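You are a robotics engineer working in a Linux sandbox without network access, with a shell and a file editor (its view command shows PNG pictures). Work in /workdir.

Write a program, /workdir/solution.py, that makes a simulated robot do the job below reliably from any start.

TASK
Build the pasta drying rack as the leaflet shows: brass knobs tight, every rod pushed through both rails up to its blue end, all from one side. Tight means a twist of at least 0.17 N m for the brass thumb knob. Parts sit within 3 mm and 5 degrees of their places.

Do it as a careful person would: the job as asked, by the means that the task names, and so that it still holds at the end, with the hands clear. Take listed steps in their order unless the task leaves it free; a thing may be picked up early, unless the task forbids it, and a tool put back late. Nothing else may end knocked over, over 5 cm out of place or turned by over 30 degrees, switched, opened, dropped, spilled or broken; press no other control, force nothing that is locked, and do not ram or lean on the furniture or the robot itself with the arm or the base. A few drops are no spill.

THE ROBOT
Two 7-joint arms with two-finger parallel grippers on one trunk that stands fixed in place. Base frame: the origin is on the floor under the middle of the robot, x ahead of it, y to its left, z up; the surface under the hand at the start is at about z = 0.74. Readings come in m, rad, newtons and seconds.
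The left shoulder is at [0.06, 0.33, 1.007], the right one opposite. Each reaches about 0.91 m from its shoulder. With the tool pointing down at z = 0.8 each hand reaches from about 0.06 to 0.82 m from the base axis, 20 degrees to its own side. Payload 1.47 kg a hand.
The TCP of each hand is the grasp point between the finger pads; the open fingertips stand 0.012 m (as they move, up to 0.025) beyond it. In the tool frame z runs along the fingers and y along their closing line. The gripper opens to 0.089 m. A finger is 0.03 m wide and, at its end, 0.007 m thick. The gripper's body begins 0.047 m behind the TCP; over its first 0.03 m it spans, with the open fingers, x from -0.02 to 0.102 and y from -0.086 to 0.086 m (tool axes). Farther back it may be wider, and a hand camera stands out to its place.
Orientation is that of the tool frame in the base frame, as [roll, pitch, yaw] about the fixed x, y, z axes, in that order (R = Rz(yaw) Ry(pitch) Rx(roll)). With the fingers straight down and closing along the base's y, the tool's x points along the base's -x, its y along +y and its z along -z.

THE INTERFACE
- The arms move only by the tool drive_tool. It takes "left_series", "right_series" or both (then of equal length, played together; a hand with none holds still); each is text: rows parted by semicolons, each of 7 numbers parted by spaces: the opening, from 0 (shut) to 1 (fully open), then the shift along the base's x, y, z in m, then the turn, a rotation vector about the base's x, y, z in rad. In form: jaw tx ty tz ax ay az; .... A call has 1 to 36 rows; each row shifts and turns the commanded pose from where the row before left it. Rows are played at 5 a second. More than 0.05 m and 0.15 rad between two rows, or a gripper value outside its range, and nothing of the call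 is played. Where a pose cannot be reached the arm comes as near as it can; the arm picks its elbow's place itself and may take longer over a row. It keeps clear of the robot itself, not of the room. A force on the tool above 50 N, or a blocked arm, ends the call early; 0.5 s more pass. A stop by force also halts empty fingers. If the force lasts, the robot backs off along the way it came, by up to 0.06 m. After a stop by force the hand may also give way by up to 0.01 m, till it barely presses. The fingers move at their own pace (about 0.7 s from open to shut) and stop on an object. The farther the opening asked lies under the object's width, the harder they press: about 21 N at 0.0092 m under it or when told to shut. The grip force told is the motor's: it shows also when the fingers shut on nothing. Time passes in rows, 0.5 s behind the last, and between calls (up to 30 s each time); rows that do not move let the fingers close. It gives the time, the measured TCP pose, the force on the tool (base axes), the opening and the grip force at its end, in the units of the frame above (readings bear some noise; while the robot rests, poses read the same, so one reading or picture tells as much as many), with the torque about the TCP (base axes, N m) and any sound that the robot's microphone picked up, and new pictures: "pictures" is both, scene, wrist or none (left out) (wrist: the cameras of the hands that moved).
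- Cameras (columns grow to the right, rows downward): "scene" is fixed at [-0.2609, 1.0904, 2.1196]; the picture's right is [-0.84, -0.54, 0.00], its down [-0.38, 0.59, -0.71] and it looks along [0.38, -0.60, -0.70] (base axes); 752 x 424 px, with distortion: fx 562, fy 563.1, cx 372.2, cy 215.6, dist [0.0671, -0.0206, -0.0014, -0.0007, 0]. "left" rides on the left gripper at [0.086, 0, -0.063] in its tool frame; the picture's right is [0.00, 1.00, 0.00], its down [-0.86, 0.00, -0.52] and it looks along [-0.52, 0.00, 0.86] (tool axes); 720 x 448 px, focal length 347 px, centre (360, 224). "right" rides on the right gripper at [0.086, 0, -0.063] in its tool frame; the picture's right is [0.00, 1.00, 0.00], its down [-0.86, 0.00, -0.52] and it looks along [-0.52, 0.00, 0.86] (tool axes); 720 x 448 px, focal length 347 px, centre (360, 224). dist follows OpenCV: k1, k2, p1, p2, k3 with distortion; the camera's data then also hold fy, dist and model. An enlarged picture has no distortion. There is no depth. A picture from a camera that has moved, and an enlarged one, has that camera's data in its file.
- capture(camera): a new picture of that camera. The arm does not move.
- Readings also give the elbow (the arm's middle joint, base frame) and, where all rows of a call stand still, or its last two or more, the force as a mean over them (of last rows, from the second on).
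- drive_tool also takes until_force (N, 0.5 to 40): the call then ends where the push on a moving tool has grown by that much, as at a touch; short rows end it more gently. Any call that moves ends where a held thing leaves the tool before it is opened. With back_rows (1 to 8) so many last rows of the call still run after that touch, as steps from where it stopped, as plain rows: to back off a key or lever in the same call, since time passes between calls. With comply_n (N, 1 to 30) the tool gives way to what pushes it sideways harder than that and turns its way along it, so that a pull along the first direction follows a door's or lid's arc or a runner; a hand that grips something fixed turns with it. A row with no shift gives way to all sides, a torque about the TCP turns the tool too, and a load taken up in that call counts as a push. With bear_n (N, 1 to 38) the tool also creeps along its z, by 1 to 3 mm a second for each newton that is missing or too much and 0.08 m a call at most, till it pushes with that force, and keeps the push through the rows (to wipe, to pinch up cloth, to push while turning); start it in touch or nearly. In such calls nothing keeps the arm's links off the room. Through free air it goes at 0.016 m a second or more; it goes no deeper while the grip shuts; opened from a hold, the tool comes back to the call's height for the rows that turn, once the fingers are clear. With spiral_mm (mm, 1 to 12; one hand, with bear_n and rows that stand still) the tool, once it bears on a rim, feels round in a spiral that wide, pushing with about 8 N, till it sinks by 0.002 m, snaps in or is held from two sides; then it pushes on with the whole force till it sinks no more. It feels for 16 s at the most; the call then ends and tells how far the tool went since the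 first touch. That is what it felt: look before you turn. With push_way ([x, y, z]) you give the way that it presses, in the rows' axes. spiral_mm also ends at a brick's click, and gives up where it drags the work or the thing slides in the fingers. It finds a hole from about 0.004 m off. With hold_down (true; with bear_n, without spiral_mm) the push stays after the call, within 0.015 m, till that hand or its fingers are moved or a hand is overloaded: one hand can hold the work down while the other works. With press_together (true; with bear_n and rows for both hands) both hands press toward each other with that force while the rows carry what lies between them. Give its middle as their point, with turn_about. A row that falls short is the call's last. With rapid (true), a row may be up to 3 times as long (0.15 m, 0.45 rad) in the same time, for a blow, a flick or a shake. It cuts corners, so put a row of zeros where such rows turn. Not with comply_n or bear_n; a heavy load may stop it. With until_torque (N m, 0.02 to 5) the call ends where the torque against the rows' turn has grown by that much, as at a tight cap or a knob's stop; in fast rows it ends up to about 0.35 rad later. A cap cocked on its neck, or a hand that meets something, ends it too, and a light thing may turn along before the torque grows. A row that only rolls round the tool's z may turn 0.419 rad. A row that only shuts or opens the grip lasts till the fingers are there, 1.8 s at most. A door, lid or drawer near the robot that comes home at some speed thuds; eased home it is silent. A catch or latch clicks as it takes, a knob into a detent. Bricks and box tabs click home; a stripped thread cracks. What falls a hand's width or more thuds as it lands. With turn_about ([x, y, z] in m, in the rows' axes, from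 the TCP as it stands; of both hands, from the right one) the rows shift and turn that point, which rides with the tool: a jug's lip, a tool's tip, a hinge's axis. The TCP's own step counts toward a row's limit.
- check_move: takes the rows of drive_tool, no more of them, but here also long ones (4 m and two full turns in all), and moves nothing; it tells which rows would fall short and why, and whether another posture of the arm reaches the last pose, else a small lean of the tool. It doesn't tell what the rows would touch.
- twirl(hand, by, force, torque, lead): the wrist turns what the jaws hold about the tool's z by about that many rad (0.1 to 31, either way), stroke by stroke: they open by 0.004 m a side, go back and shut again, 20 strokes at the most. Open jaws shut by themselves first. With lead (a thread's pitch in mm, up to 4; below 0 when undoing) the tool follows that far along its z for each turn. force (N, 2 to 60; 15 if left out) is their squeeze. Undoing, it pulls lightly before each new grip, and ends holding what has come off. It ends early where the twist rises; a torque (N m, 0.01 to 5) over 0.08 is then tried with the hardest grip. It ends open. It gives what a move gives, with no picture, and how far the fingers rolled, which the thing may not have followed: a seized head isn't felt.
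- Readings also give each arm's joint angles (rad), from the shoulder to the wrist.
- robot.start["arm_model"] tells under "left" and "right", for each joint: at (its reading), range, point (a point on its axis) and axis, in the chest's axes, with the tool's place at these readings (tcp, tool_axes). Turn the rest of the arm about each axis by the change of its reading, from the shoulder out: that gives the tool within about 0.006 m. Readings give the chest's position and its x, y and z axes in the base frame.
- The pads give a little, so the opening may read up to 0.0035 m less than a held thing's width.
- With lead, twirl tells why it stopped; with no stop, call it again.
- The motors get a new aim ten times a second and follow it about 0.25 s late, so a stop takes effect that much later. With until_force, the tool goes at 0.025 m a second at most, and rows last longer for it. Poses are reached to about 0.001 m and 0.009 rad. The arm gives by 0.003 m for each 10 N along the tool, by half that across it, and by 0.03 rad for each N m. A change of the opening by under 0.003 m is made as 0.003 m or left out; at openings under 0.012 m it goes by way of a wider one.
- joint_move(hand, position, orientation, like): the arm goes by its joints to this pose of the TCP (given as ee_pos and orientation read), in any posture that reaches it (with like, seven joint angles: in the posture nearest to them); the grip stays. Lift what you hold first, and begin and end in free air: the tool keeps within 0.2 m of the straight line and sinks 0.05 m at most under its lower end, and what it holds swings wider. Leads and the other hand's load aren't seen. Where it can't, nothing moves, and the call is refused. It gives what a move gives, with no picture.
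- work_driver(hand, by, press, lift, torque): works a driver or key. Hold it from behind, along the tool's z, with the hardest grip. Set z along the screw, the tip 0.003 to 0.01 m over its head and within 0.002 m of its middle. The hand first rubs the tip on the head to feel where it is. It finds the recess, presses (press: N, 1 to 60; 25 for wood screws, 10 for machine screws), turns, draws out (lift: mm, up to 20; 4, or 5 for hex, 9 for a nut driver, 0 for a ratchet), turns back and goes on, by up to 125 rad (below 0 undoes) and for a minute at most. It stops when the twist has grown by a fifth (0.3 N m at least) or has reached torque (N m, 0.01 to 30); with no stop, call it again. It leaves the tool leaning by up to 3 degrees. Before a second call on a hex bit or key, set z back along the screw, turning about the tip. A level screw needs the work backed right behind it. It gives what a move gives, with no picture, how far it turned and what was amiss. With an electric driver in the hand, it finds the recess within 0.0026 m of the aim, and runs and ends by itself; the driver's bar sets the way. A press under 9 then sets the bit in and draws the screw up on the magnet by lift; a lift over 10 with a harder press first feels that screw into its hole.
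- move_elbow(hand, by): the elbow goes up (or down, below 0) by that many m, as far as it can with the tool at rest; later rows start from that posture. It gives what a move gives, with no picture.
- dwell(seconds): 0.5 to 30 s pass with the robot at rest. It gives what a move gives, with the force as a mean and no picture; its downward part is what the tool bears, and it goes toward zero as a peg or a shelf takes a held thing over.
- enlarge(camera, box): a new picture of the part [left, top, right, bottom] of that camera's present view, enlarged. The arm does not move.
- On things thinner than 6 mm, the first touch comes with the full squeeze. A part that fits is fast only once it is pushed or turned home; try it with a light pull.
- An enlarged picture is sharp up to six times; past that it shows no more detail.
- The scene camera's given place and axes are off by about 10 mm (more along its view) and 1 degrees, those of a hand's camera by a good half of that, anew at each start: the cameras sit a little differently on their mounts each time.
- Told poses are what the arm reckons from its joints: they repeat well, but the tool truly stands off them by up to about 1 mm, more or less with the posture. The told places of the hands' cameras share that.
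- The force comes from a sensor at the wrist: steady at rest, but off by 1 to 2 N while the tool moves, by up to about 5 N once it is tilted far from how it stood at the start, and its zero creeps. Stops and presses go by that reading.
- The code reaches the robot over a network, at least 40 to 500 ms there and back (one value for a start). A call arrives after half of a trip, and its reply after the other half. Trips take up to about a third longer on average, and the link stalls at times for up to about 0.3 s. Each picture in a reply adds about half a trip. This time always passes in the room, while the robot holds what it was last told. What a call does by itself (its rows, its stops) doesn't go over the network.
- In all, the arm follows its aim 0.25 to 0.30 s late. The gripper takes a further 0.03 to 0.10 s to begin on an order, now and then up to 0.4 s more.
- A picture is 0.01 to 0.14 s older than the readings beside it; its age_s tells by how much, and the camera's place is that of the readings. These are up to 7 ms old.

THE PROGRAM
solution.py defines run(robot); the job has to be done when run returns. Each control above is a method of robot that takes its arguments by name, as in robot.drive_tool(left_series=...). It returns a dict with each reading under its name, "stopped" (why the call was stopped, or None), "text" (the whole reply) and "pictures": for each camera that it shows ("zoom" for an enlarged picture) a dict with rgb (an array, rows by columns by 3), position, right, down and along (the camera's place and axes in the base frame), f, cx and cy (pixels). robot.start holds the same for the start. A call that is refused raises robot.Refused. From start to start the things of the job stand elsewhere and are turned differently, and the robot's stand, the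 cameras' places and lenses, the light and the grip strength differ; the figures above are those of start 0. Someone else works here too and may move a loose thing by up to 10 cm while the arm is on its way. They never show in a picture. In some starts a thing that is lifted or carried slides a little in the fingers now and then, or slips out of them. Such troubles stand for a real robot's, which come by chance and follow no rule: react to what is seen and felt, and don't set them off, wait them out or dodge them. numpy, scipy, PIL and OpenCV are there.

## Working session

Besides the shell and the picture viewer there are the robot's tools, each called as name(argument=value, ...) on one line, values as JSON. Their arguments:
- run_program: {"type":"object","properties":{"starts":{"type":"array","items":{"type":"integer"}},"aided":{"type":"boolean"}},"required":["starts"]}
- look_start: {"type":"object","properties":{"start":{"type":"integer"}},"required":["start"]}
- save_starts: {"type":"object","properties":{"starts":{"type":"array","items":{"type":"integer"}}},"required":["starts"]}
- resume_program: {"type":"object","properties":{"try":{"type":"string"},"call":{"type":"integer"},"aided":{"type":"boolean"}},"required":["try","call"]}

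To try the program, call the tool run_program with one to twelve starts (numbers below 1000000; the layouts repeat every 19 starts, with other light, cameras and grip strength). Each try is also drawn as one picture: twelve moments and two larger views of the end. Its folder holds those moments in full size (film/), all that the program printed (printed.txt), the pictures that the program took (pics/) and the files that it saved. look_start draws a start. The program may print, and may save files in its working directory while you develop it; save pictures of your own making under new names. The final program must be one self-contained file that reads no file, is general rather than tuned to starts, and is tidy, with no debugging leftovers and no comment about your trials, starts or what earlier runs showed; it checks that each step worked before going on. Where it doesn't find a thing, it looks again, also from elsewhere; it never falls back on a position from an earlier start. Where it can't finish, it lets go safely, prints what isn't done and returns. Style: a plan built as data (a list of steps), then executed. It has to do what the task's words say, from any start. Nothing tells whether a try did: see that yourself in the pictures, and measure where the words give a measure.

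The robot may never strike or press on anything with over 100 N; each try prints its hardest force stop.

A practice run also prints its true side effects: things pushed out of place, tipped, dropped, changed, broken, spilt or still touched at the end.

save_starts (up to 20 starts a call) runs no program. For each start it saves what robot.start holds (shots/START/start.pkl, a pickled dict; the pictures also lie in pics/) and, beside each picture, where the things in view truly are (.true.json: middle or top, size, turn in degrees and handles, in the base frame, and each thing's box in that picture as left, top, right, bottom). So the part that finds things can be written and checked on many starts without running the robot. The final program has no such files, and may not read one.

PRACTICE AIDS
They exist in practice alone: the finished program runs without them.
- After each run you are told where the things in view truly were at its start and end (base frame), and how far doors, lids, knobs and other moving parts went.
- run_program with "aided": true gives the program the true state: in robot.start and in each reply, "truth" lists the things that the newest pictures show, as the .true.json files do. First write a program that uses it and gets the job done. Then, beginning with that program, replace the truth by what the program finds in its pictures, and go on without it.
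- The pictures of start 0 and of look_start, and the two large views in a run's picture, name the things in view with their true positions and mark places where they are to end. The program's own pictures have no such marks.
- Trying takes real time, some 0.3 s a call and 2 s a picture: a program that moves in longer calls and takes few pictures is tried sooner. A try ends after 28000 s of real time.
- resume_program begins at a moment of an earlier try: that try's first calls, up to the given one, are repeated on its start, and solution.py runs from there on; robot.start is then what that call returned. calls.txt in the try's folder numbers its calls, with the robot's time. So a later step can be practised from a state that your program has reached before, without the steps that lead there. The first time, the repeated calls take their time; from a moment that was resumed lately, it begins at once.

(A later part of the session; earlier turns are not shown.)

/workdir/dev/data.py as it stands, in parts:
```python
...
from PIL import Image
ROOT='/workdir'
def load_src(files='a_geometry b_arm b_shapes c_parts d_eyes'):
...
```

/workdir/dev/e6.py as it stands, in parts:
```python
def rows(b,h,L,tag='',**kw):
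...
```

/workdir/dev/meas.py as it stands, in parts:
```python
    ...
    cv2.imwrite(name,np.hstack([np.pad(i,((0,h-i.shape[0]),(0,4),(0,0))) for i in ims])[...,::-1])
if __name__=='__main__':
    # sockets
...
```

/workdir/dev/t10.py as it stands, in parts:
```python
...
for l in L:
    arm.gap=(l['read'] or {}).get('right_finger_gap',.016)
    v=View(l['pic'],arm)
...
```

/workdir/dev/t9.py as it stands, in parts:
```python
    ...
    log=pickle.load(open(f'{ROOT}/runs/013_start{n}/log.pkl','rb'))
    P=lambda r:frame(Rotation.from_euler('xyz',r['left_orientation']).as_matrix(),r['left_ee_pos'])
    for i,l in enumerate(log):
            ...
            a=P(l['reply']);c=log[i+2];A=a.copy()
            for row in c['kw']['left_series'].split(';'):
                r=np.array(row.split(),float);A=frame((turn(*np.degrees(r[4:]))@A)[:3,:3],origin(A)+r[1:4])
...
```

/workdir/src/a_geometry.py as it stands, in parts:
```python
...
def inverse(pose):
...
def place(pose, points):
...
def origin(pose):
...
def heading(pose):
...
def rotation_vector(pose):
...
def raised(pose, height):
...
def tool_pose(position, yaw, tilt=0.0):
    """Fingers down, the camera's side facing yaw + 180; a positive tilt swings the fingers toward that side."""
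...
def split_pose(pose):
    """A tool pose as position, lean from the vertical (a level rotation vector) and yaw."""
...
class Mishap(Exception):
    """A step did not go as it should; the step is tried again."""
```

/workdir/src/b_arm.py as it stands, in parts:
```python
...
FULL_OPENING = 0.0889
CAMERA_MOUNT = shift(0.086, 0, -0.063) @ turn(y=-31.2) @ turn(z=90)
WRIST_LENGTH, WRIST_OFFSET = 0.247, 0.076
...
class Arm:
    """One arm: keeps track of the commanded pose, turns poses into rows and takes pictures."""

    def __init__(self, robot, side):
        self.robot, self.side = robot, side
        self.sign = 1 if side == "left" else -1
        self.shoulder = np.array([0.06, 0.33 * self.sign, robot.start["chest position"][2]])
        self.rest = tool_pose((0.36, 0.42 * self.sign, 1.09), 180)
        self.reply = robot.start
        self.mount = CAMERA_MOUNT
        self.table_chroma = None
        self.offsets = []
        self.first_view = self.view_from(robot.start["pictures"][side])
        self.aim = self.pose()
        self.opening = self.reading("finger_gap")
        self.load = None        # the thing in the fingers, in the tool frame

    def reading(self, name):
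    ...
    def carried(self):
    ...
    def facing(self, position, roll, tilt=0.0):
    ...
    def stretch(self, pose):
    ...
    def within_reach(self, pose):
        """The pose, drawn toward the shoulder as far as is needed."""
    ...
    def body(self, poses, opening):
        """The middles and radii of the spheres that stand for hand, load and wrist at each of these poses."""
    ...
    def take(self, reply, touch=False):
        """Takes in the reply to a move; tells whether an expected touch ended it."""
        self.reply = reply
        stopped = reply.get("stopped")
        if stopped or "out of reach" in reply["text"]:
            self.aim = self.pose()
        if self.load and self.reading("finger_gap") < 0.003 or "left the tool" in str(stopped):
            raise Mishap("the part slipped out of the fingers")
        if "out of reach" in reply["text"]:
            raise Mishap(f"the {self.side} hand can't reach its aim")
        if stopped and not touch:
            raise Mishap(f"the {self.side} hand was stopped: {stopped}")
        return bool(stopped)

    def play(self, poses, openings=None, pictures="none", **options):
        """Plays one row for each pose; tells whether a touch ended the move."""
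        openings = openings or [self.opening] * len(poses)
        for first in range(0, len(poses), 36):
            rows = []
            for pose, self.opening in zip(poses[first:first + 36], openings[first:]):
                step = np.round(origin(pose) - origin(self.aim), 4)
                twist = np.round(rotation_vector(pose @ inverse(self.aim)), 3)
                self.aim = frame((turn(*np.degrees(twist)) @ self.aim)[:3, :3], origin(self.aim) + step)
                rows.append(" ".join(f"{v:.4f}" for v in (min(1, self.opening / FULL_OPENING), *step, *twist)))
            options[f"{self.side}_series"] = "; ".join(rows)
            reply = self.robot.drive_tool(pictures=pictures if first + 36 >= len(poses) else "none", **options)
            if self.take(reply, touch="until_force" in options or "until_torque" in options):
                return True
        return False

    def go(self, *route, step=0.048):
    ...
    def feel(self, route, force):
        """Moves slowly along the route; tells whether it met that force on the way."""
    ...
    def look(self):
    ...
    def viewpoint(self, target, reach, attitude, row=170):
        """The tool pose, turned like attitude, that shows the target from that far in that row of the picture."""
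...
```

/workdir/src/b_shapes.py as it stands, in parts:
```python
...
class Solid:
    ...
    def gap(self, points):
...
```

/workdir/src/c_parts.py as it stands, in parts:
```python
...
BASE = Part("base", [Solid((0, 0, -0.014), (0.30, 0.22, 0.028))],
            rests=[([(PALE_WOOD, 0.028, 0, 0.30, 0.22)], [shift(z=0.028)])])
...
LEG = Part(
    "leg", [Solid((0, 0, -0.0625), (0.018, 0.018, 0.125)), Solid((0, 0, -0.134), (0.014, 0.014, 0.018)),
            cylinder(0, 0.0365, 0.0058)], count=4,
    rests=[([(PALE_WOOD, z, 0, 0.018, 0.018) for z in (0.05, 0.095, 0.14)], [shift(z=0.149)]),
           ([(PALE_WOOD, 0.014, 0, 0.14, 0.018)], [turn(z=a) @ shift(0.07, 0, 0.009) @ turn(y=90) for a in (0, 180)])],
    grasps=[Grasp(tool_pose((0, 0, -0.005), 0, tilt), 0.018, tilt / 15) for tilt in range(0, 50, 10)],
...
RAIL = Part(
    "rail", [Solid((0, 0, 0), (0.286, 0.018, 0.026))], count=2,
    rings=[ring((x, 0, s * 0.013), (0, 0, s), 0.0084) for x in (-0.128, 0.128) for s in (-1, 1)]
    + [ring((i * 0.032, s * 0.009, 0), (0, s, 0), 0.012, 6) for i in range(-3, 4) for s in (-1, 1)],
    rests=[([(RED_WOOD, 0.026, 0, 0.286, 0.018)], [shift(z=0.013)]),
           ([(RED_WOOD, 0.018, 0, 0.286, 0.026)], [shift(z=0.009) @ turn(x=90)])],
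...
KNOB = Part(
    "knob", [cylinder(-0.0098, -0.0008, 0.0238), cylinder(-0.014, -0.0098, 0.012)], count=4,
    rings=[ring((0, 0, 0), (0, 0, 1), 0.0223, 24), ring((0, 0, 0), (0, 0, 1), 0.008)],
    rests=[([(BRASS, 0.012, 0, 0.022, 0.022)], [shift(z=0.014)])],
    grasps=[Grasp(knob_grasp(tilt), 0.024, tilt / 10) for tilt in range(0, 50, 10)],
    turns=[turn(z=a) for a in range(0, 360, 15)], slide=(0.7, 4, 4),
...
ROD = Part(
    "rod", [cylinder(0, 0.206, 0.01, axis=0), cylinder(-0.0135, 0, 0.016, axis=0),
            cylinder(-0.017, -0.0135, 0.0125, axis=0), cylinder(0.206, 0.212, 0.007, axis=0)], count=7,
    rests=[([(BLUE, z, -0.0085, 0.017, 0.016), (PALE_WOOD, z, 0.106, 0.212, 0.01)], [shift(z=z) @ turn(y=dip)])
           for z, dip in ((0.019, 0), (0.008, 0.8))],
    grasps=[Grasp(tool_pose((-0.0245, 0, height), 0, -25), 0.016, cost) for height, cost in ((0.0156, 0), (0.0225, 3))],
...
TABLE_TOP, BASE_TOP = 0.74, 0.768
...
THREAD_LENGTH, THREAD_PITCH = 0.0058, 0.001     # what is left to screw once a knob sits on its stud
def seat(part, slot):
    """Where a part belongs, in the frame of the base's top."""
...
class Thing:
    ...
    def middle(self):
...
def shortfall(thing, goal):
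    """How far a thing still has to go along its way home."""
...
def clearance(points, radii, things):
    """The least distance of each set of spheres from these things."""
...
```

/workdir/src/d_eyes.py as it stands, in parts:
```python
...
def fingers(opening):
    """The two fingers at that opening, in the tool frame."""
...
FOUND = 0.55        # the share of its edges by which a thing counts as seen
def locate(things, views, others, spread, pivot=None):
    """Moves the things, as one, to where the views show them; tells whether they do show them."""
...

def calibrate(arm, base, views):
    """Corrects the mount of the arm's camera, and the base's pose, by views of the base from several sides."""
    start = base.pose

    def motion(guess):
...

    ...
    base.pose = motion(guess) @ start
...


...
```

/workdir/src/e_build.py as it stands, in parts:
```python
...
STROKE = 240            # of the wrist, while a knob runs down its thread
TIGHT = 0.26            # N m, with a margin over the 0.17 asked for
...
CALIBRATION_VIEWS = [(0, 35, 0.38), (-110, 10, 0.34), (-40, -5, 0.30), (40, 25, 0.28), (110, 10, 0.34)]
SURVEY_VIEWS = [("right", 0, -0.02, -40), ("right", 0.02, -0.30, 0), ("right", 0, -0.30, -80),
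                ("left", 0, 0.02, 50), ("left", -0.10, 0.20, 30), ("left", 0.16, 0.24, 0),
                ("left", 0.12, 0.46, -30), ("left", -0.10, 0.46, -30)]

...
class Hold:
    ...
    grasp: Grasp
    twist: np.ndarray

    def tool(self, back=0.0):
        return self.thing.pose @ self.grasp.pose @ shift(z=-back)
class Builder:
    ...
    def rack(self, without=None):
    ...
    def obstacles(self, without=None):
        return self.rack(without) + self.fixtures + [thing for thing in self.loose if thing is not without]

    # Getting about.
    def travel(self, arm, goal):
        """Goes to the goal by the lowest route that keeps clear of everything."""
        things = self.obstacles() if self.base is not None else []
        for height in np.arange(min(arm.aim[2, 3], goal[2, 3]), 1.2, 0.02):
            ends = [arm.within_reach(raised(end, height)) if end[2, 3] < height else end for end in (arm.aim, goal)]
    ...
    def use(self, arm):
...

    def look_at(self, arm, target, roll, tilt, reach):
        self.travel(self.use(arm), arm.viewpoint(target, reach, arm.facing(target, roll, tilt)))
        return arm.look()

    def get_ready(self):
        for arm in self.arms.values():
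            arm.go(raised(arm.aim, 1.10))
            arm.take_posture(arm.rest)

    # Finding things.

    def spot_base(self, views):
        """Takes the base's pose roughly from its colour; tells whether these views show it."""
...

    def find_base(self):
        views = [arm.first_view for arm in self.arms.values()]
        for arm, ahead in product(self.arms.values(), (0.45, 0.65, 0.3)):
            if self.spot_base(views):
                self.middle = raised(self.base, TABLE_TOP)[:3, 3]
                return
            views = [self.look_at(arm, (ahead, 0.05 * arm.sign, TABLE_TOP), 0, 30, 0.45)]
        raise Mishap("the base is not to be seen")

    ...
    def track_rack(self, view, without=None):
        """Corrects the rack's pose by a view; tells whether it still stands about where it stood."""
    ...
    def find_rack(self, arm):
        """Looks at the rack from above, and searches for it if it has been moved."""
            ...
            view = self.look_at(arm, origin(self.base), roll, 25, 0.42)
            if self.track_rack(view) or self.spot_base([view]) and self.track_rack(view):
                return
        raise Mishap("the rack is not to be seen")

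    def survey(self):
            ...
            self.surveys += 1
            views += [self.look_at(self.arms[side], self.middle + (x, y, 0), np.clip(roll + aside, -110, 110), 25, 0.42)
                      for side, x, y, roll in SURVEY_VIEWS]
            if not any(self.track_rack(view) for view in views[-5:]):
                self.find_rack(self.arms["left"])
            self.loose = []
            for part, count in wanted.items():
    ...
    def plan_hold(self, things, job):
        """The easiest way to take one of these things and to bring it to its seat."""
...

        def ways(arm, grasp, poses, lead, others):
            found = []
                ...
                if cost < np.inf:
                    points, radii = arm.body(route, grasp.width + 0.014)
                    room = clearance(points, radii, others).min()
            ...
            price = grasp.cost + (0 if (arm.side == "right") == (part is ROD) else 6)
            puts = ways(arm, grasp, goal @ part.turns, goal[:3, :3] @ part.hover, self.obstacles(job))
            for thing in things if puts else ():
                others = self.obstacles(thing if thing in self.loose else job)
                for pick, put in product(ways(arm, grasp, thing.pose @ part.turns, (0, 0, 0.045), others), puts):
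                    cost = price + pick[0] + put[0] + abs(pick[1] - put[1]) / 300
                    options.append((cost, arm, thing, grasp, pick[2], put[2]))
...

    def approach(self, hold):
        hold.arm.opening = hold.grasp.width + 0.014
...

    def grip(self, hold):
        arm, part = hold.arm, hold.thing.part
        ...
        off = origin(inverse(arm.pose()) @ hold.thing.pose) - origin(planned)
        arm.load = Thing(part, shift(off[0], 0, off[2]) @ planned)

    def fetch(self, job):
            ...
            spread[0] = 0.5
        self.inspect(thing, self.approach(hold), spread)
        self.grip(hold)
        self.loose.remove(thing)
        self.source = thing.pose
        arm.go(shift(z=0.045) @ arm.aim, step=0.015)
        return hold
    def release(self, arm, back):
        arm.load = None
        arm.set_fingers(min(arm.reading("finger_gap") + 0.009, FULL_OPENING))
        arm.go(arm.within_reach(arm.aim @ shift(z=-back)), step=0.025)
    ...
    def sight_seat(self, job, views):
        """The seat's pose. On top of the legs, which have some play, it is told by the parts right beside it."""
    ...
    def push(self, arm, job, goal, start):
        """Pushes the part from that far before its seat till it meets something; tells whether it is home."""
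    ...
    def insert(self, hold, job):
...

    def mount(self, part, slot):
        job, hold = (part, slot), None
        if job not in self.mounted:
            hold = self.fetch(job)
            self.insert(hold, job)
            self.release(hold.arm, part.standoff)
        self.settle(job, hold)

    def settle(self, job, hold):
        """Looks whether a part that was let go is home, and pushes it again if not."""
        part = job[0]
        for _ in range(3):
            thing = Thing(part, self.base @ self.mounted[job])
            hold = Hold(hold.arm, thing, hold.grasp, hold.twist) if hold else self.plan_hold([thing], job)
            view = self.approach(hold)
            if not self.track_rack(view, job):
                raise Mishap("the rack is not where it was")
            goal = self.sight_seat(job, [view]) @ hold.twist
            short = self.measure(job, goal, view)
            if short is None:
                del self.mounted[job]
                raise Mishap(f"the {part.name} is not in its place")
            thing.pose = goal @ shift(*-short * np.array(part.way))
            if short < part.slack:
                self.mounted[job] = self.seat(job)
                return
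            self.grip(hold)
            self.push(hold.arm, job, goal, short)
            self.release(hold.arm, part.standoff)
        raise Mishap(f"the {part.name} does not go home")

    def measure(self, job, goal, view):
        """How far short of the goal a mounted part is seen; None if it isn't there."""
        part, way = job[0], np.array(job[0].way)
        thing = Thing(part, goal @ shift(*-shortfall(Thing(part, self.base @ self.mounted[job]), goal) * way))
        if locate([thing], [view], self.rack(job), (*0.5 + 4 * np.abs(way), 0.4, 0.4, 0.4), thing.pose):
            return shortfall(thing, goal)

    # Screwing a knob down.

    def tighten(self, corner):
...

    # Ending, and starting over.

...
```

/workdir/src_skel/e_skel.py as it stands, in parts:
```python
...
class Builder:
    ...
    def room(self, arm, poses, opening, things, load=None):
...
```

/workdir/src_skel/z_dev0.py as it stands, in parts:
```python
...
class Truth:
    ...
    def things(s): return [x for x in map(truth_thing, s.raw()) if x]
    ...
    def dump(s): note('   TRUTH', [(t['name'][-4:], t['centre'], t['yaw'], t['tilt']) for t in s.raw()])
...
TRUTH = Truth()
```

```bash
cd /workdir; python3 - <<'EOF'
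p='/workdir/src/e_build.py';s=open(p).read()
def rep(a,b):
    global s
    assert s.count(a)==1,(s.count(a),a)
    s=s.replace(a,b)
def cut(a,b,new):
    global s
    i=s.index(a);j=s.index(b,i);s=s[:i]+new+s[j:]
rep('''SURVEY_VIEWS = [("right", 0, -0.02, -40), ("right", 0.02, -0.30, 0), ("right", 0, -0.30, -80),
                ("left", 0, 0.02, 50), ("left", -0.10, 0.20, 30), ("left", 0.16, 0.24, 0),
                ("left", 0.12, 0.46, -30), ("left", -0.10, 0.46, -30)]''',
'''SURVEY_VIEWS = [("right", 0.02, -0.30, 0), ("right", 0, -0.30, -80), ("left", 0, 0.02, 50), ("left", -0.10, 0.20, 30),
                ("left", 0.16, 0.24, 0), ("left", 0.12, 0.46, -30), ("left", -0.10, 0.46, -30)]
WIDE, NARROW = 0.014, 0.009     # by how much the fingers stand wider than a part, to take it and to leave it''')
rep('''    twist: np.ndarray

''','''    twist: np.ndarray

''')
rep("np.arange(min(arm.aim[2, 3], goal[2, 3]), 1.2, 0.02)","np.arange(min(arm.aim[2, 3], goal[2, 3], 1.15), 1.2, 0.02)")
rep('''        things = self.obstacles() if self.base is not None else []
''','''        things = self.obstacles()
''')
rep('''        return self.rack(without) + self.fixtures + [thing for thing in self.loose if thing is not without]
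''','''        rack = [] if self.base is None else self.rack(without)
        return rack + self.fixtures + [thing for thing in self.loose if thing is not without]
''')
cut("    def look_at(","    def get_ready",'''    def look_at(self, arm, target, roll, tilt, reach):
        """Takes a view of the target from that far, or from as much farther as gives the hand room."""
        for more in np.arange(0, 0.15, 0.015):
            pose = arm.viewpoint(target, reach + more, arm.facing(target, roll, tilt))
            if clearance(*arm.body([pose], arm.opening), self.obstacles()) > 0.025:
                break
        self.travel(self.use(arm), pose)
        return arm.look()

''')
cut("    def find_base(","    def calibrate",'''    def find_base(self):
        others = ([self.look_at(arm, (ahead, 0.05 * arm.sign, TABLE_TOP), 0, 30, 0.45)]
                  for arm, ahead in product(self.arms.values(), (0.45, 0.65, 0.3)))
        if not self.spot_base([arm.first_view for arm in self.arms.values()]) and not any(map(self.spot_base, others)):
            raise Mishap("the base is not to be seen")
        self.middle = origin(raised(self.base, TABLE_TOP))

''')
rep('''and self.track_rack(view):
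                return
''','''and self.track_rack(view):
                return view
''')
rep('''            views += [self.look_at(self.arms[side], self.middle + (x, y, 0), np.clip(roll + aside, -110, 110), 25, 0.42)
                      for side, x, y, roll in SURVEY_VIEWS]
            if not any(self.track_rack(view) for view in views[-5:]):
                self.find_rack(self.arms["left"])
''','''            views.append(self.find_rack(self.arms["right"]))
            views += [self.look_at(self.arms[side], self.middle + (x, y, 0), roll + aside, 25, 0.42)
                      for side, x, y, roll in SURVEY_VIEWS]
''')
rep("def ways(arm, grasp, poses, lead, others):","def ways(arm, grasp, margin, poses, lead, others):")
rep("arm.body(route, grasp.width + 0.014)","arm.body(route, grasp.width + margin)")
rep("puts = ways(arm, grasp, goal @ part.turns,","puts = ways(arm, grasp, NARROW, goal @ part.turns,")
rep('''                others = self.obstacles(thing if thing in self.loose else job)
                for pick, put in product(ways(arm, grasp, thing.pose @ part.turns, (0, 0, 0.045), others), puts):
''','''                picks = puts if job in self.mounted else ways(
                    arm, grasp, WIDE, thing.pose @ part.turns, (0, 0, 0.045), self.obstacles(thing))
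                for pick, put in product(picks, puts):
''')
cut("    def approach(","    def grip",'''    def approach(self, hold, margin):
        hold.arm.opening = hold.grasp.width + margin
        self.travel(hold.arm, hold.tool(hold.thing.part.standoff))
        return hold.arm.look()

    def inspect(self, thing, view, spread):
        pivot = shift(*thing.middle()) @ turn(z=heading(thing.pose))
        found = locate([thing], [view], self.obstacles(thing), spread, pivot)
        if not found or np.linalg.norm(thing.middle() - origin(pivot)) > 0.01:
            raise Mishap(f"the {thing.part.name} is not where it was")

''')
rep("        arm.load = Thing(part, shift(off[0], 0, off[2]) @ planned)\n","        arm.load, self.source = Thing(part, shift(off[0], 0, off[2]) @ planned), hold.thing.pose\n")
rep("        self.source = thing.pose\n","")
rep("self.inspect(thing, self.approach(hold), spread)","self.inspect(thing, self.approach(hold, WIDE), spread)")
rep('arm.reading("finger_gap") + 0.009,','arm.reading("finger_gap") + NARROW,')
cut("    def mount(","    # Ending, and",'''    def mount(self, part, slot):
        job, hold = (part, slot), None
        if job not in self.mounted:
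            hold = self.fetch(job)
            with suppress(Slip):        # it may have dropped into its place, which is looked at next
                self.insert(hold, job)
            self.mounted.setdefault(job, self.seat(job))
            self.release(hold.arm, part.standoff)
        self.settle(job, hold or self.plan_hold([Thing(part, self.base @ self.seat(job))], job))

    def settle(self, job, hold):
        """Looks whether a part that was let go is home, and pushes it again if not."""
        part, way = job[0], np.array(job[0].way)
        goal = self.base @ self.seat(job)
        short = shortfall(Thing(part, self.base @ self.mounted[job]), goal)
        for _ in range(3):
            hold.thing.pose = goal @ hold.twist @ shift(*-short * way)
            goal, short = self.measure(job, self.approach(hold, NARROW))
            if short < part.slack:
                self.mounted[job] = self.seat(job)
                return
            hold.thing.pose = goal @ hold.twist @ shift(*-short * way)
            self.grip(hold)
            self.push(hold.arm, job, goal @ hold.twist, short)
            self.release(hold.arm, part.standoff)
            short = 0
        raise Mishap(f"the {part.name} does not go home")

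    def measure(self, job, view):
        """The seat of a mounted part and how far short of it the part is; by other views if this one doesn't tell."""
        part, way, arm = job[0], np.array(job[0].way), view.arm
        for roll in (None, 50, -50):
            if roll is not None:
                view = self.look_at(arm, origin(self.base @ self.mounted[job]), roll, 15, 0.22)
            if not self.track_rack(view, job):
                self.find_rack(arm)
                continue
            goal = self.sight_seat(job, [view])
            for short in (shortfall(Thing(part, self.base @ self.mounted[job]), goal), 0):
                thing = Thing(part, goal @ shift(*-short * way))
                if locate([thing], [view], self.rack(job), (*0.5 + 4 * np.abs(way), 0.4, 0.4, 0.4), thing.pose):
                    return goal, shortfall(thing, goal)
        del self.mounted[job]
        raise Mishap(f"the {part.name} is not in its place")

    # Screwing a knob down.

    def tighten(self, corner):
        job, opening = (KNOB, corner), 0.035
        if job not in self.mounted:
            self.mount(*job)
        above = place(self.base @ self.seat(job), (0, 0, 0.03))
        arm = min(self.arms.values(), key=lambda a: max(a.stretch(tool_pose(above, 0)), 0.625 * (a.side == "right")))
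        arm.opening = opening
        self.travel(self.use(arm), arm.within_reach(shift(z=0.028) @ arm.facing(above, STROKE / 2)))
        goal, short = self.measure(job, arm.look())
        pose = arm.facing(place(goal, (0, 0, short + 0.013)), STROKE / 2)
        self.travel(arm, shift(z=0.02) @ pose)
        if arm.feel([pose], 6):
            raise Mishap("the fingers met the knob")
        self.mounted[job] = seat(*job)
        for _ in range(8 if short > -KNOB.slack else 0):
            stroke = [arm.aim @ turn(z=roll) for roll in np.linspace(0, STROKE, 12)]
            if arm.play(stroke, [0] * 12, until_torque=0.1):
                break
            sunk = shift(z=-THREAD_PITCH * STROKE / 360)
            arm.play(stroke[-1:] + [sunk @ pose for pose in stroke[::-1]], [opening] * 13)
        tight = any(arm.twirl(12, TIGHT) for _ in range(4))
        arm.go(arm.within_reach(shift(z=0.04) @ arm.aim), step=0.02)
        if not tight or self.measure(job, arm.look())[1] + THREAD_LENGTH > KNOB.slack:
            raise Mishap("the knob is not tight on the rail")

''')
open(p,'w').write(s)

p='/workdir/src/a_geometry.py';s=open(p).read()
s=s.rstrip('\n')+'''


class Slip(Mishap):
    """A part has left the fingers."""
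'''
open(p,'w').write(s)
p='/workdir/src/b_arm.py';s=open(p).read()
rep('raise Mishap("the part slipped','raise Slip("the part slipped')
open(p,'w').write(s)
EOF
cat > src/z_dev.py <<'EOF'


# ================================================================ development logging
import pickle, sys as _sys, time as _time, traceback as _tb
np.set_printoptions(precision=4, suppress=True, linewidth=200)
class Dev:
    out = None; robot = None; builder = None; step = ''
def note(*a): Dev.out.write(' '.join(str(x) for x in a) + '\n')
def print(*a): note('PRINT', *a)
def _six(P): return np.r_[origin(P) * 1000, np.degrees(rotation_vector(P))].round(1)
class Recorder:
    def __init__(s, robot):
        s.robot = robot; s.start = robot.start; s.Refused = robot.Refused; s.calls = 0; s.time = 0
        s.log = [dict(name='start', reply=s.strip(robot.start))]; s.truth = robot.start.get('truth')
    def strip(s, r):
        r = dict(r); r['pictures'] = {k: {a: b for a, b in p.items() if a != 'rgb'} for k, p in (r.get('pictures') or {}).items()}; return r
    def __getattr__(s, name):
        def call(**kw):
            try: r = getattr(s.robot, name)(**kw)
            except s.Refused as e:
                s.log.append(dict(name=name, kw=kw, reply={}, refused=str(e))); raise
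            s.calls += 1; s.time = r.get('time', s.time)
            s.log.append(dict(name=name, kw=kw, reply=s.strip(r), wall=_time.time(), tag=Dev.step))
            if r.get('pictures') and name != 'enlarge': s.truth = r.get('truth')
            extra = [l for l in r['text'].split('\n') if l and not l.startswith(('time', 'left_', 'right_', 'chest', 'fingers rolled', 'strokes')) and 'joints allow' not in l and 'force on the tool changed' not in l]
            if extra and name in ('drive_tool', 'joint_move', 'twirl'): note('     call', s.calls, 't', s.time, r.get('fingers rolled', ''), [e[:150] for e in extra])
            return r
        return call
    def save(s): pickle.dump(s.log, open('log.pkl', 'wb'))
def _true(thing):
    """truth minus belief, mm"""
    T = Dev.robot.truth or []
    c = place(thing.pose, {LEG: (0, 0, -.053), KNOB: (0, 0, -.007), ROD: (.0975, 0, 0), RAIL: (0, 0, 0), BASE: (0, 0, -.014)}[thing.part])
    t = min((t for t in T if thing.part.name in t['name']), key=lambda t: np.linalg.norm(t['centre'] - c), default=None)
    if t is None or np.linalg.norm(t['centre'] - c) > .15: return '-'
    return f"{((t['centre'] - c) * 1000).round(1)} tilt {t['tilt']:.0f}"
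_fit = fit
def fit(things, views, others, spread, pivot=None):
    motion, share = _fit(things, views, others, spread, pivot)
    f = _sys._getframe(1); who = f.f_back.f_code.co_name if f.f_code.co_name == 'locate' else f.f_code.co_name
    if who in ('track_rack', 'inspect', 'line_up', 'sight_seat', 'measure'):
        P = shift(*origin(things[0].pose)) if pivot is None else pivot
        note(f'   c{Dev.robot.calls} {who} {things[0].part.name} {share:.2f}' + ' LOW' * int(share < FOUND + .1), _six(inverse(P) @ motion @ P), 'true', _true(Thing(things[0].part, motion @ things[0].pose)) if who != 'sight_seat' else '')
    return motion, share
_find = find
def find(part, views, others, count, *a):
    t = _time.process_time(); F = _find(part, views, others, count, *a)
    note('   find', part.name, len(F), 'of', count, f'{_time.process_time() - t:.0f}s', [f.middle().round(3).tolist() for f in F]); return F
_cal = calibrate
def calibrate(arm, base, views):
    r = _cal(arm, base, views); note('   cal', arm.side, round(r, 2), _six(inverse(CAMERA_MOUNT) @ arm.mount), _true(base)); return r
def _wrap(name, before=None, after=None):
    f = getattr(Builder, name)
    def g(self, *a):
        if before: before(self, *a)
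        r = f(self, *a)
        if after: after(self, r, *a)
        return r
    setattr(Builder, name, g)
def _step(b, step, *d):
    Dev.builder = b; Dev.step = step.__name__ + ' ' + ' '.join(str(getattr(x, 'name', x)) for x in d); note('===', Dev.step, 't', Dev.robot.time, 'call', Dev.robot.calls)
    if Dev.robot.calls: Dev.robot.save()
_wrap('attempt', _step)
_wrap('plan_hold', after=lambda b, h, things, job: note('   hold', h.arm.side, h.thing.middle().round(3), 'cost', round(h.grasp.cost, 1), 'lean', split_pose(h.tool())[1].round()[:2], 'roll', round(h.arm.roll(h.tool())), round(h.arm.roll(b.base @ b.seat(job) @ h.twist @ h.grasp.pose))))
_wrap('push', after=lambda b, r, arm, job, goal, start: note('   push', 'home' if r else 'MISSED', _six(inverse(goal) @ arm.carried()[0].pose), 'touch' if arm.reply['stopped'] else 'free'))
_wrap('pull_needed', after=lambda b, r: note('   pull', round(r, 3)))
_wrap('let_go', lambda b: note('   TRUTH', [(t['name'][-4:], t['centre'], t['yaw'], t['tilt']) for t in Dev.robot.truth or []]))
_run = run
def run(robot):
    Dev.out = open('out.txt', 'w', buffering=1); Dev.robot = Recorder(robot)
    try: _run(Dev.robot)
    except Exception: note(_tb.format_exc())
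    note('END t', Dev.robot.time, 'calls', Dev.robot.calls); Dev.robot.save()
EOF
cat > build.sh <<'EOF'
#!/bin/bash
# ./build.sh [final]
cd /workdir/src
cat a_geometry.py b_arm.py b_shapes.py c_parts.py d_eyes.py e_build.py > ../solution.py
[ "$1" = final ] || cat z_dev.py >> ../solution.py
wc -l ../solution.py
EOF
chmod +x build.sh; ./build.sh; mv src/e_skel.py src/d_eyes0.py src/z_dev0.py src_skel/ 
cat > dev/fake.py <<'EOF'
# kinematic stand-in for the robot with stubbed vision: checks row limits, reach and the program's logic
import sys,os,pickle,json,types,re,numpy as np
from scipy.spatial.transform import Rotation as Rot
root='/workdir';src=open(root+'/solution.py').read();os.makedirs(f'/tmp/fake{os.getpid()}',exist_ok=True);os.chdir(f'/tmp/fake{os.getpid()}')
def trial(i,hook=None):
    m=types.ModuleType('sol');sys.modules['sol']=m;exec(compile(src,root+'/solution.py','exec'),m.__dict__);G=m.__dict__
    d=pickle.load(open(f'{root}/shots/{i}/start.pkl','rb'));th={}
    for c in('scene','left','right'):
        for t in json.load(open(f'{root}/shots/{i}/pics/000_{c}.true.json'))['things']: th[t['name'],tuple(t['centre'])]=t
    th=list(th.values());kn=[t for t in th if 'knob' in t['name']]
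    for t in kn[:4-len(kn)]: th.append({**t,'centre':[t['centre'][0]-.02,t['centre'][1]+.04,.747]})
    shift,turn,Thing=m.shift,m.turn,m.Thing
    def tt(t):
        n=t['name'];P=shift(*t['centre'])
        if 'base' in n: return Thing(m.BASE,P@shift(z=.014)@turn(z=(t['yaw']+180)%180-90))
        if 'leg' in n: return Thing(m.LEG,P@shift(z=.053)@turn(z=t['yaw']))
        if 'rail' in n: return Thing(m.RAIL,P@turn(z=t['yaw']+90))
        if 'knob' in n: return Thing(m.KNOB,P@shift(z=.007))
        if 'rod' in n: return Thing(m.ROD,P@turn(z=(t['yaw']+90)%180)@shift(x=-.0975))
    T=[x for x in map(tt,th) if x]
    if hook: hook(m,T)
    m._fit=lambda *a:(np.eye(4),.9);m._cal=lambda *a:.9;m._find=lambda part,v,o,c,*a:[t for t in T if t.part is part][:c]
    m.spots=lambda *a:[(.8,next(t.pose for t in T if t.part is m.BASE))]
    class F:
        Refused=KeyError
        def __init__(s):
            s.P={h:G['frame'](Rot.from_euler('xyz',d[h+'_orientation']).as_matrix(),d[h+'_ee_pos']) for h in('left','right')};s.gap={'left':.0889,'right':.0889};s.t=0;s.start=s.rep(['left','right']);s.B=None
        def rep(s,pics=()):
            r={'time':round(s.t,1),'text':'time','stopped':None,'chest position':[0,0,1.007],'truth':[],'pictures':{}}
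            for h,P in s.P.items():
                r[h+'_ee_pos']=P[:3,3].copy();r[h+'_orientation']=Rot.from_matrix(P[:3,:3]).as_euler('xyz');r[h+'_finger_gap']=s.gap[h]
                C=P@G['CAMERA_MOUNT']
                if h in pics: r['pictures'][h]=dict(rgb=np.zeros((448,720,3)),f=347,cx=360,cy=224,position=C[:3,3],right=C[:3,0],down=C[:3,1],along=C[:3,2])
            return r
        def drive_tool(s,pictures,**kw):
            h='left' if 'left_series' in kw else 'right';rows=[np.array(r.split(),float) for r in kw[h+'_series'].split(';')];assert len(rows)<=36
            stop='until_force' in kw and len(rows)>5 and m.Dev.builder.arms[h].load
            for r in rows[:-2] if stop else rows:
                w=np.linalg.norm(r[4:]);assert np.linalg.norm(r[1:4])<=.05 and (w<=.15 or w<=.419 and not r[1:4].any()),r
                s.P[h]=G['frame'](Rot.from_rotvec(r[4:]).as_matrix()@s.P[h][:3,:3],s.P[h][:3,3]+r[1:4]);s.t+=.2
                b=m.Dev.builder;a=b.arms[h]
                if a.stretch(s.P[h])>.645: m.note('STRETCH',a.stretch(s.P[h]),s.P[h][:3,3])
                if abs(a.roll(s.P[h]))>150 and s.t>8: m.note('ROLL',a.roll(s.P[h]))
                if s.P[h][2,3]>1.16: m.note('HIGH',s.P[h][:3,3])
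                if r[0]==0 and s.gap[h]>.028: s.gap[h]=s.gap[h]-.014
                elif r[0]>0: s.gap[h]=r[0]*.0889
            s.t+=.6;r=s.rep([h] if pictures!='none' else [])
            if stop: r['stopped']='touch'
            return r
        def joint_move(s,hand,position,orientation,like): s.P[hand]=G['frame'](Rot.from_euler('xyz',orientation).as_matrix(),position);s.t+=3;return s.rep()
        def twirl(s,**kw): s.t+=30;r=s.rep();r['stopped']='torque';return r
        def check_move(s,**kw): return {'text':''}
        def enlarge(s,camera,box): r=s.rep([camera]);r['pictures']={'zoom':r['pictures'][camera]};return r
    G['run'](F());m.Dev.out.close()
    return open('out.txt').read()
if __name__=='__main__':
  for i in map(int,sys.argv[2:]):
    o=trial(i).split('\n')
    print('#####',i);print('\n'.join(l[:200] for l in o if re.search(sys.argv[1],l)))
EOF
time python3 dev/fake.py '^(?!   c\d)' 0
```

```text
1263 ../solution.py
##### 0
=== get_ready  t 0 call 0
=== find_base  t 7.8 call 4
=== calibrate left t 7.8 call 4
   cal left 0.9 [0. 0. 0. 0. 0. 0.] -
=== calibrate right t 27.0 call 14
   cal right 0.9 [0. 0. 0. 0. 0. 0.] -
=== survey  t 48.8 call 25
   find rod 7 of 7 0s [[0.344, -0.282, 0.759], [0.386, -0.282, 0.759], [0.426, -0.282, 0.759], [0.47, -0.282, 0.759], [0.51, -0.282, 0.759], [0.554, -0.282, 0.759], [0.596, -0.282, 0.759]]
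   find leg 4 of 4 0s [[0.408, 0.395, 0.826], [0.468, 0.395, 0.826], [0.528, 0.395, 0.826], [0.588, 0.395, 0.826]]
   find rail 2 of 2 0s [[0.487, 0.182, 0.753], [0.532, 0.248, 0.753]]
   find knob 4 of 4 0s [[0.416, 0.459, 0.749], [0.348, 0.365, 0.749], [0.396, 0.499, 0.749], [0.328, 0.405, 0.749]]
=== draw_in  t 77.2 call 42
   pull 0.0
=== mount leg (1, -1) t 77.2 call 42
   hold left [0.408 0.395 0.826] cost 1.3 lean [ -0. -20.] roll -11 25
   push home [ 0. -0.  1.  0.  0.  0.] touch
=== mount leg (1, 1) t 95.4 call 56
   hold left [0.468 0.395 0.826] cost 0.0 lean [0. 0.] roll -9 12
   push home [-0.  0.  1. -0.  0.  0.] touch
=== mount leg (-1, -1) t 115.8 call 70
   hold left [0.528 0.395 0.826] cost 0.0 lean [0. 0.] roll -8 38
   push home [ 0.  0.  1. -0.  0.  0.] touch
=== mount leg (-1, 1) t 135.4 call 84
   hold left [0.588 0.395 0.826] cost 0.0 lean [0. 0.] roll -7 19
   push home [-0.  0.  1. -0.  0.  0.] touch
=== mount rail -1 t 155.0 call 98
   hold left [0.487 0.182 0.753] cost 0.0 lean [-0.  0.] roll 22 31
   push home [ 0.  0.  0.  0.  0. -0.] touch
=== mount rail 1 t 179.0 call 114
   hold left [0.532 0.248 0.753] cost 0.0 lean [-0.  0.] roll 13 15
   push home [-0. -0.  0.  0.  0.  0.] touch
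=== mount knob (1, -1) t 202.0 call 130
   hold left [0.396 0.499 0.749] cost 2.0 lean [19. -5.] roll 48 25
   push home [ 0.  -0.   0.5 -0.  -0.  -0. ] touch
=== tighten (1, -1) t 222.4 call 144
=== mount knob (1, 1) t 314.4 call 168
   hold left [0.416 0.459 0.749] cost 1.0 lean [  3. -10.] roll -5 -3
   push home [ 0.  -0.   0.5  0.  -0.  -0. ] touch
=== tighten (1, 1) t 336.0 call 183
=== mount knob (-1, -1) t 424.4 call 206
   hold left [0.328 0.405 0.749] cost 0.0 lean [0. 0.] roll -61 23
   push home [ 0.   0.   0.5 -0.   0.   0. ] touch
=== tighten (-1, -1) t 445.2 call 220
=== mount knob (-1, 1) t 532.8 call 243
   hold left [0.348 0.365 0.749] cost 0.0 lean [-0.  0.] roll 23 19
   push home [-0.   0.   0.5 -0.  -0.  -0. ] touch
=== tighten (-1, 1) t 551.0 call 257
=== mount rod 3 t 638.8 call 280
   hold right [ 0.344 -0.282  0.759] cost 0 lean [ 25. -14.] roll -71 -121
   push home [-1.  0.  0.  0. -0.  0.] touch
=== mount rod 2 t 661.0 call 295
   hold right [ 0.386 -0.282  0.759] cost 0 lean [ 25. -14.] roll -73 -123
   push home [-1. -0.  0.  0. -0.  0.] touch
=== mount rod 1 t 679.0 call 309
   hold right [ 0.426 -0.282  0.759] cost 0 lean [ 25. -14.] roll -74 -125
   push home [-1.  0.  0.  0. -0.  0.] touch
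=== mount rod 0 t 696.8 call 323
   hold right [ 0.47  -0.282  0.759] cost 0 lean [ 25. -14.] roll -76 -128
   push home [-1. -0.  0.  0. -0.  0.] touch
=== mount rod -1 t 714.6 call 337
   hold right [ 0.51  -0.282  0.759] cost 0 lean [ 25. -14.] roll -77 -130
   push home [-1.  0.  0.  0. -0.  0.] touch
=== mount rod -2 t 734.0 call 351
   hold right [ 0.554 -0.282  0.759] cost 0 lean [ 25. -14.] roll -77 -133
   push home [-1. -0.  0.  0. -0.  0.] touch
=== mount rod -3 t 754.0 call 365
   hold right [ 0.596 -0.282  0.759] cost 0 lean [ 25. -14.] roll -78 -137
   push home [-1.  0.  0.  0. -0.  0.] touch
=== mount rod 3 t 774.4 call 379
   hold right [ 0.599 -0.021  0.906] cost 0 lean [28.  7.] roll -127 -127
=== mount rod 2 t 777.0 call 381
   hold right [ 0.568 -0.014  0.906] cost 3 lean [24. -6.] roll -126 -126
=== mount rod 1 t 779.0 call 383
   hold right [ 0.537 -0.006  0.906] cost 3 lean [24. -6.] roll -128 -128
=== mount rod 0 t 780.8 call 385
   hold right [0.506 0.002 0.906] cost 3 lean [24. -6.] roll -131 -131
=== mount rod -1 t 782.6 call 387
   hold right [0.475 0.009 0.906] cost 3 lean [24. -6.] roll -133 -133
=== mount rod -2 t 784.4 call 389
   hold right [0.444 0.017 0.906] cost 3 lean [24. -6.] roll -136 -136
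=== mount rod -3 t 786.2 call 391
   hold right [0.413 0.025 0.906] cost 0 lean [ 21. -20.] roll -137 -137
=== finish  t 788.2 call 393
PRINT The rack is built.
END t 791.6 calls 394

real	0m6.665s
user	0m6.674s
sys	0m0.136s
```

```bash
cd /workdir; (python3 dev/fake.py 'PRINT|STRETCH|ROLL|HIGH|Error|END|pull|cost [3-9]\.' 1 2 3 4 5 6 7 8 9 > /tmp/a.txt &  python3 dev/fake.py 'PRINT|STRETCH|ROLL|HIGH|Error|END|pull|cost [3-9]\.' 10 11 12 13 14 15 16 17 18 > /tmp/b.txt; wait); cat /tmp/a.txt /tmp/b.txt | cut -c1-130 | uniq | head -150
```

```text
##### 1
   pull 0.0
PRINT The rack is built.
END t 793.6 calls 394
##### 2
   pull 0.0
   hold left [0.431 0.319 0.749] cost 3.0 lean [-21. -21.] roll -44 13
PRINT The rack is built.
END t 790.0 calls 394
##### 3
   pull 0.0
   hold left [0.531 0.367 0.749] cost 3.0 lean [-21. -21.] roll -50 1
PRINT The rack is built.
END t 795.0 calls 394
##### 4
   pull 0.05
   pull 0.0
PRINT Trouble in mount: no knob lies within reach
   hold left [ 0.669 -0.076  0.934] cost 3.0 lean [ -3. -30.] roll 29 25
PRINT The rack is built.
END t 831.8 calls 421
##### 5
   pull 0.0
PRINT The rack is built.
END t 792.8 calls 394
##### 6
   pull 0.0
PRINT The rack is built.
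END t 793.8 calls 394
##### 7
   pull 0.0
PRINT The rack is built.
END t 793.0 calls 394
##### 8
   pull 0.105
   pull 0.0
   hold left [0.448 0.319 0.749] cost 3.0 lean [-21. -21.] roll -44 6
   hold left [0.831 0.317 0.749] cost 3.0 lean [-21. -21.] roll -44 -10
   hold left [0.851 0.277 0.749] cost 3.0 lean [ -0. -30.] roll 4 7
PRINT The rack is built.
END t 823.2 calls 405
##### 9
   pull 0.0
   hold left [0.487 0.286 0.749] cost 3.0 lean [-21. -21.] roll -40 20
PRINT Trouble in mount: no knob lies within reach
PRINT The rack is built.
END t 821.2 calls 414
##### 10
   pull 0.0
   hold left [0.424 0.274 0.749] cost 3.0 lean [-21. -21.] roll -37 0
STRETCH 0.6487610753654103 [0.6846 0.0496 0.9843]
STRETCH 0.6710755877134149 [0.7102 0.0382 0.9718]
STRETCH 0.6650333331964199 [0.7102 0.0382 0.9518]
STRETCH 0.6650250758634239 [0.7102 0.0382 0.9518]
STRETCH 0.6650044606711605 [0.7102 0.0382 0.9518]
STRETCH 0.6649745314976239 [0.7102 0.0382 0.9518]
STRETCH 0.6649394248115904 [0.7102 0.0382 0.9518]
STRETCH 0.6651542630457855 [0.7102 0.0382 0.9518]
STRETCH 0.6651280261452136 [0.7102 0.0382 0.9518]
STRETCH 0.6650157695143063 [0.7102 0.0382 0.9518]
STRETCH 0.6650400854718796 [0.7102 0.0382 0.9518]
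STRETCH 0.6650499714681173 [0.7102 0.0382 0.9518]
STRETCH 0.6650439294602046 [0.7102 0.0382 0.9518]
STRETCH 0.6650228258795918 [0.7102 0.0382 0.9518]
STRETCH 0.6648212499761709 [0.7102 0.0382 0.9511]
STRETCH 0.6648423534208812 [0.7102 0.0382 0.9511]
STRETCH 0.6648483953898942 [0.7102 0.0382 0.9511]
STRETCH 0.6648385094573067 [0.7102 0.0382 0.9511]
STRETCH 0.6648141936563388 [0.7102 0.0382 0.9511]
STRETCH 0.6647788085335447 [0.7102 0.0382 0.9511]
STRETCH 0.6648851150324281 [0.7102 0.0382 0.9511]
STRETCH 0.6649113314803647 [0.7102 0.0382 0.9511]
STRETCH 0.6649125948406582 [0.7102 0.0382 0.9511]
STRETCH 0.664888817268206 [0.7102 0.0382 0.9511]
STRETCH 0.6648432847235796 [0.7102 0.0382 0.9511]
STRETCH 0.6649301935450443 [0.7102 0.0382 0.9511]
STRETCH 0.664902178081289 [0.7102 0.0382 0.9511]
STRETCH 0.6648505219593859 [0.7102 0.0382 0.9511]
STRETCH 0.6650328190494444 [0.7102 0.0382 0.9511]
STRETCH 0.6649035576588979 [0.7102 0.0382 0.9511]
STRETCH 0.664898101049589 [0.7102 0.0382 0.9511]
STRETCH 0.6648695885851178 [0.7102 0.0382 0.9511]
STRETCH 0.6650721267194515 [0.7102 0.0382 0.9511]
STRETCH 0.6649576397320954 [0.7102 0.0382 0.9511]
STRETCH 0.6649592241513714 [0.7102 0.0382 0.9511]
STRETCH 0.6649289877874554 [0.7102 0.0382 0.9511]
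STRETCH 0.6648712662342716 [0.7102 0.0382 0.9511]
STRETCH 0.6646703661570972 [0.7102 0.0382 0.9504]
STRETCH 0.6647280872801212 [0.7102 0.0382 0.9504]
STRETCH 0.6647583234188698 [0.7102 0.0382 0.9504]
STRETCH 0.6647567390113903 [0.7102 0.0382 0.9504]
STRETCH 0.6648712252775489 [0.7102 0.0382 0.9504]
STRETCH 0.6646686884771479 [0.7102 0.0382 0.9504]
STRETCH 0.664697200729078 [0.7102 0.0382 0.9504]
STRETCH 0.6647026572977232 [0.7102 0.0382 0.9504]
STRETCH 0.6646842757385829 [0.7102 0.0382 0.9504]
STRETCH 0.6647923575278877 [0.7102 0.0382 0.9504]
STRETCH 0.6648048856648509 [0.7102 0.0382 0.9504]
STRETCH 0.6645687245905204 [0.7102 0.0382 0.9504]
STRETCH 0.6645548680668977 [0.7102 0.0382 0.9504]
STRETCH 0.6645383672600599 [0.7102 0.0382 0.9504]
STRETCH 0.6645216308571285 [0.7102 0.0382 0.9504]
STRETCH 0.6645069720809837 [0.7102 0.0382 0.9504]
STRETCH 0.6644965379824262 [0.7102 0.0382 0.9504]
STRETCH 0.6644918249930324 [0.7102 0.0382 0.9504]
STRETCH 0.6644935090416634 [0.7102 0.0382 0.9504]
STRETCH 0.6645013207744466 [0.7102 0.0382 0.9504]
STRETCH 0.664514180463434 [0.7102 0.0382 0.9504]
STRETCH 0.6645302310295446 [0.7102 0.0382 0.9504]
STRETCH 0.6645471705790701 [0.7102 0.0382 0.9504]
STRETCH 0.6643469481434106 [0.7102 0.0382 0.9497]
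STRETCH 0.6643300087377981 [0.7102 0.0382 0.9497]
STRETCH 0.6643139583080829 [0.7102 0.0382 0.9497]
STRETCH 0.6643010987283999 [0.7102 0.0382 0.9497]
STRETCH 0.6642932870620251 [0.7102 0.0382 0.9497]
STRETCH 0.6642916030277114 [0.7102 0.0382 0.9497]
STRETCH 0.6642963159770374 [0.7102 0.0382 0.9497]
STRETCH 0.6643067499868994 [0.7102 0.0382 0.9497]
STRETCH 0.6643214086384608 [0.7102 0.0382 0.9497]
STRETCH 0.6643381448991857 [0.7102 0.0382 0.9497]
STRETCH 0.6643546455658551 [0.7102 0.0382 0.9497]
STRETCH 0.6643685019717993 [0.7102 0.0382 0.9497]
STRETCH 0.6643546455658551 [0.7102 0.0382 0.9497]
STRETCH 0.6643381448991857 [0.7102 0.0382 0.9497]
STRETCH 0.6643214086384608 [0.7102 0.0382 0.9497]
STRETCH 0.6643067499868994 [0.7102 0.0382 0.9497]
STRETCH 0.6642963159770374 [0.7102 0.0382 0.9497]
STRETCH 0.6642916030277114 [0.7102 0.0382 0.9497]
STRETCH 0.6642932870620251 [0.7102 0.0382 0.9497]
STRETCH 0.6643010987283999 [0.7102 0.0382 0.9497]
STRETCH 0.6643139583080829 [0.7102 0.0382 0.9497]
STRETCH 0.6643300087377981 [0.7102 0.0382 0.9497]
STRETCH 0.6643469481434106 [0.7102 0.0382 0.9497]
STRETCH 0.664147403134482 [0.7102 0.0382 0.949 ]
STRETCH 0.6641304638901478 [0.7102 0.0382 0.949 ]
STRETCH 0.664114413613283 [0.7102 0.0382 0.949 ]
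STRETCH 0.6641015541560892 [0.7102 0.0382 0.949 ]
STRETCH 0.6640937425641326 [0.7102 0.0382 0.949 ]
STRETCH 0.6640920585458632 [0.7102 0.0382 0.949 ]
STRETCH 0.664096771450289 [0.7102 0.0382 0.949 ]
STRETCH 0.664107205360757 [0.7102 0.0382 0.949 ]
STRETCH 0.6641218638727058 [0.7102 0.0382 0.949 ]
STRETCH 0.6641385999740668 [0.7102 0.0382 0.949 ]
STRETCH 0.6641551004836531 [0.7102 0.0382 0.949 ]
STRETCH 0.6641689567577159 [0.7102 0.0382 0.949 ]
STRETCH 0.6641551004836531 [0.7102 0.0382 0.949 ]
STRETCH 0.6641385999740668 [0.7102 0.0382 0.949 ]
STRETCH 0.6641218638727058 [0.7102 0.0382 0.949 ]
STRETCH 0.664107205360757 [0.7102 0.0382 0.949 ]
STRETCH 0.664096771450289 [0.7102 0.0382 0.949 ]
```

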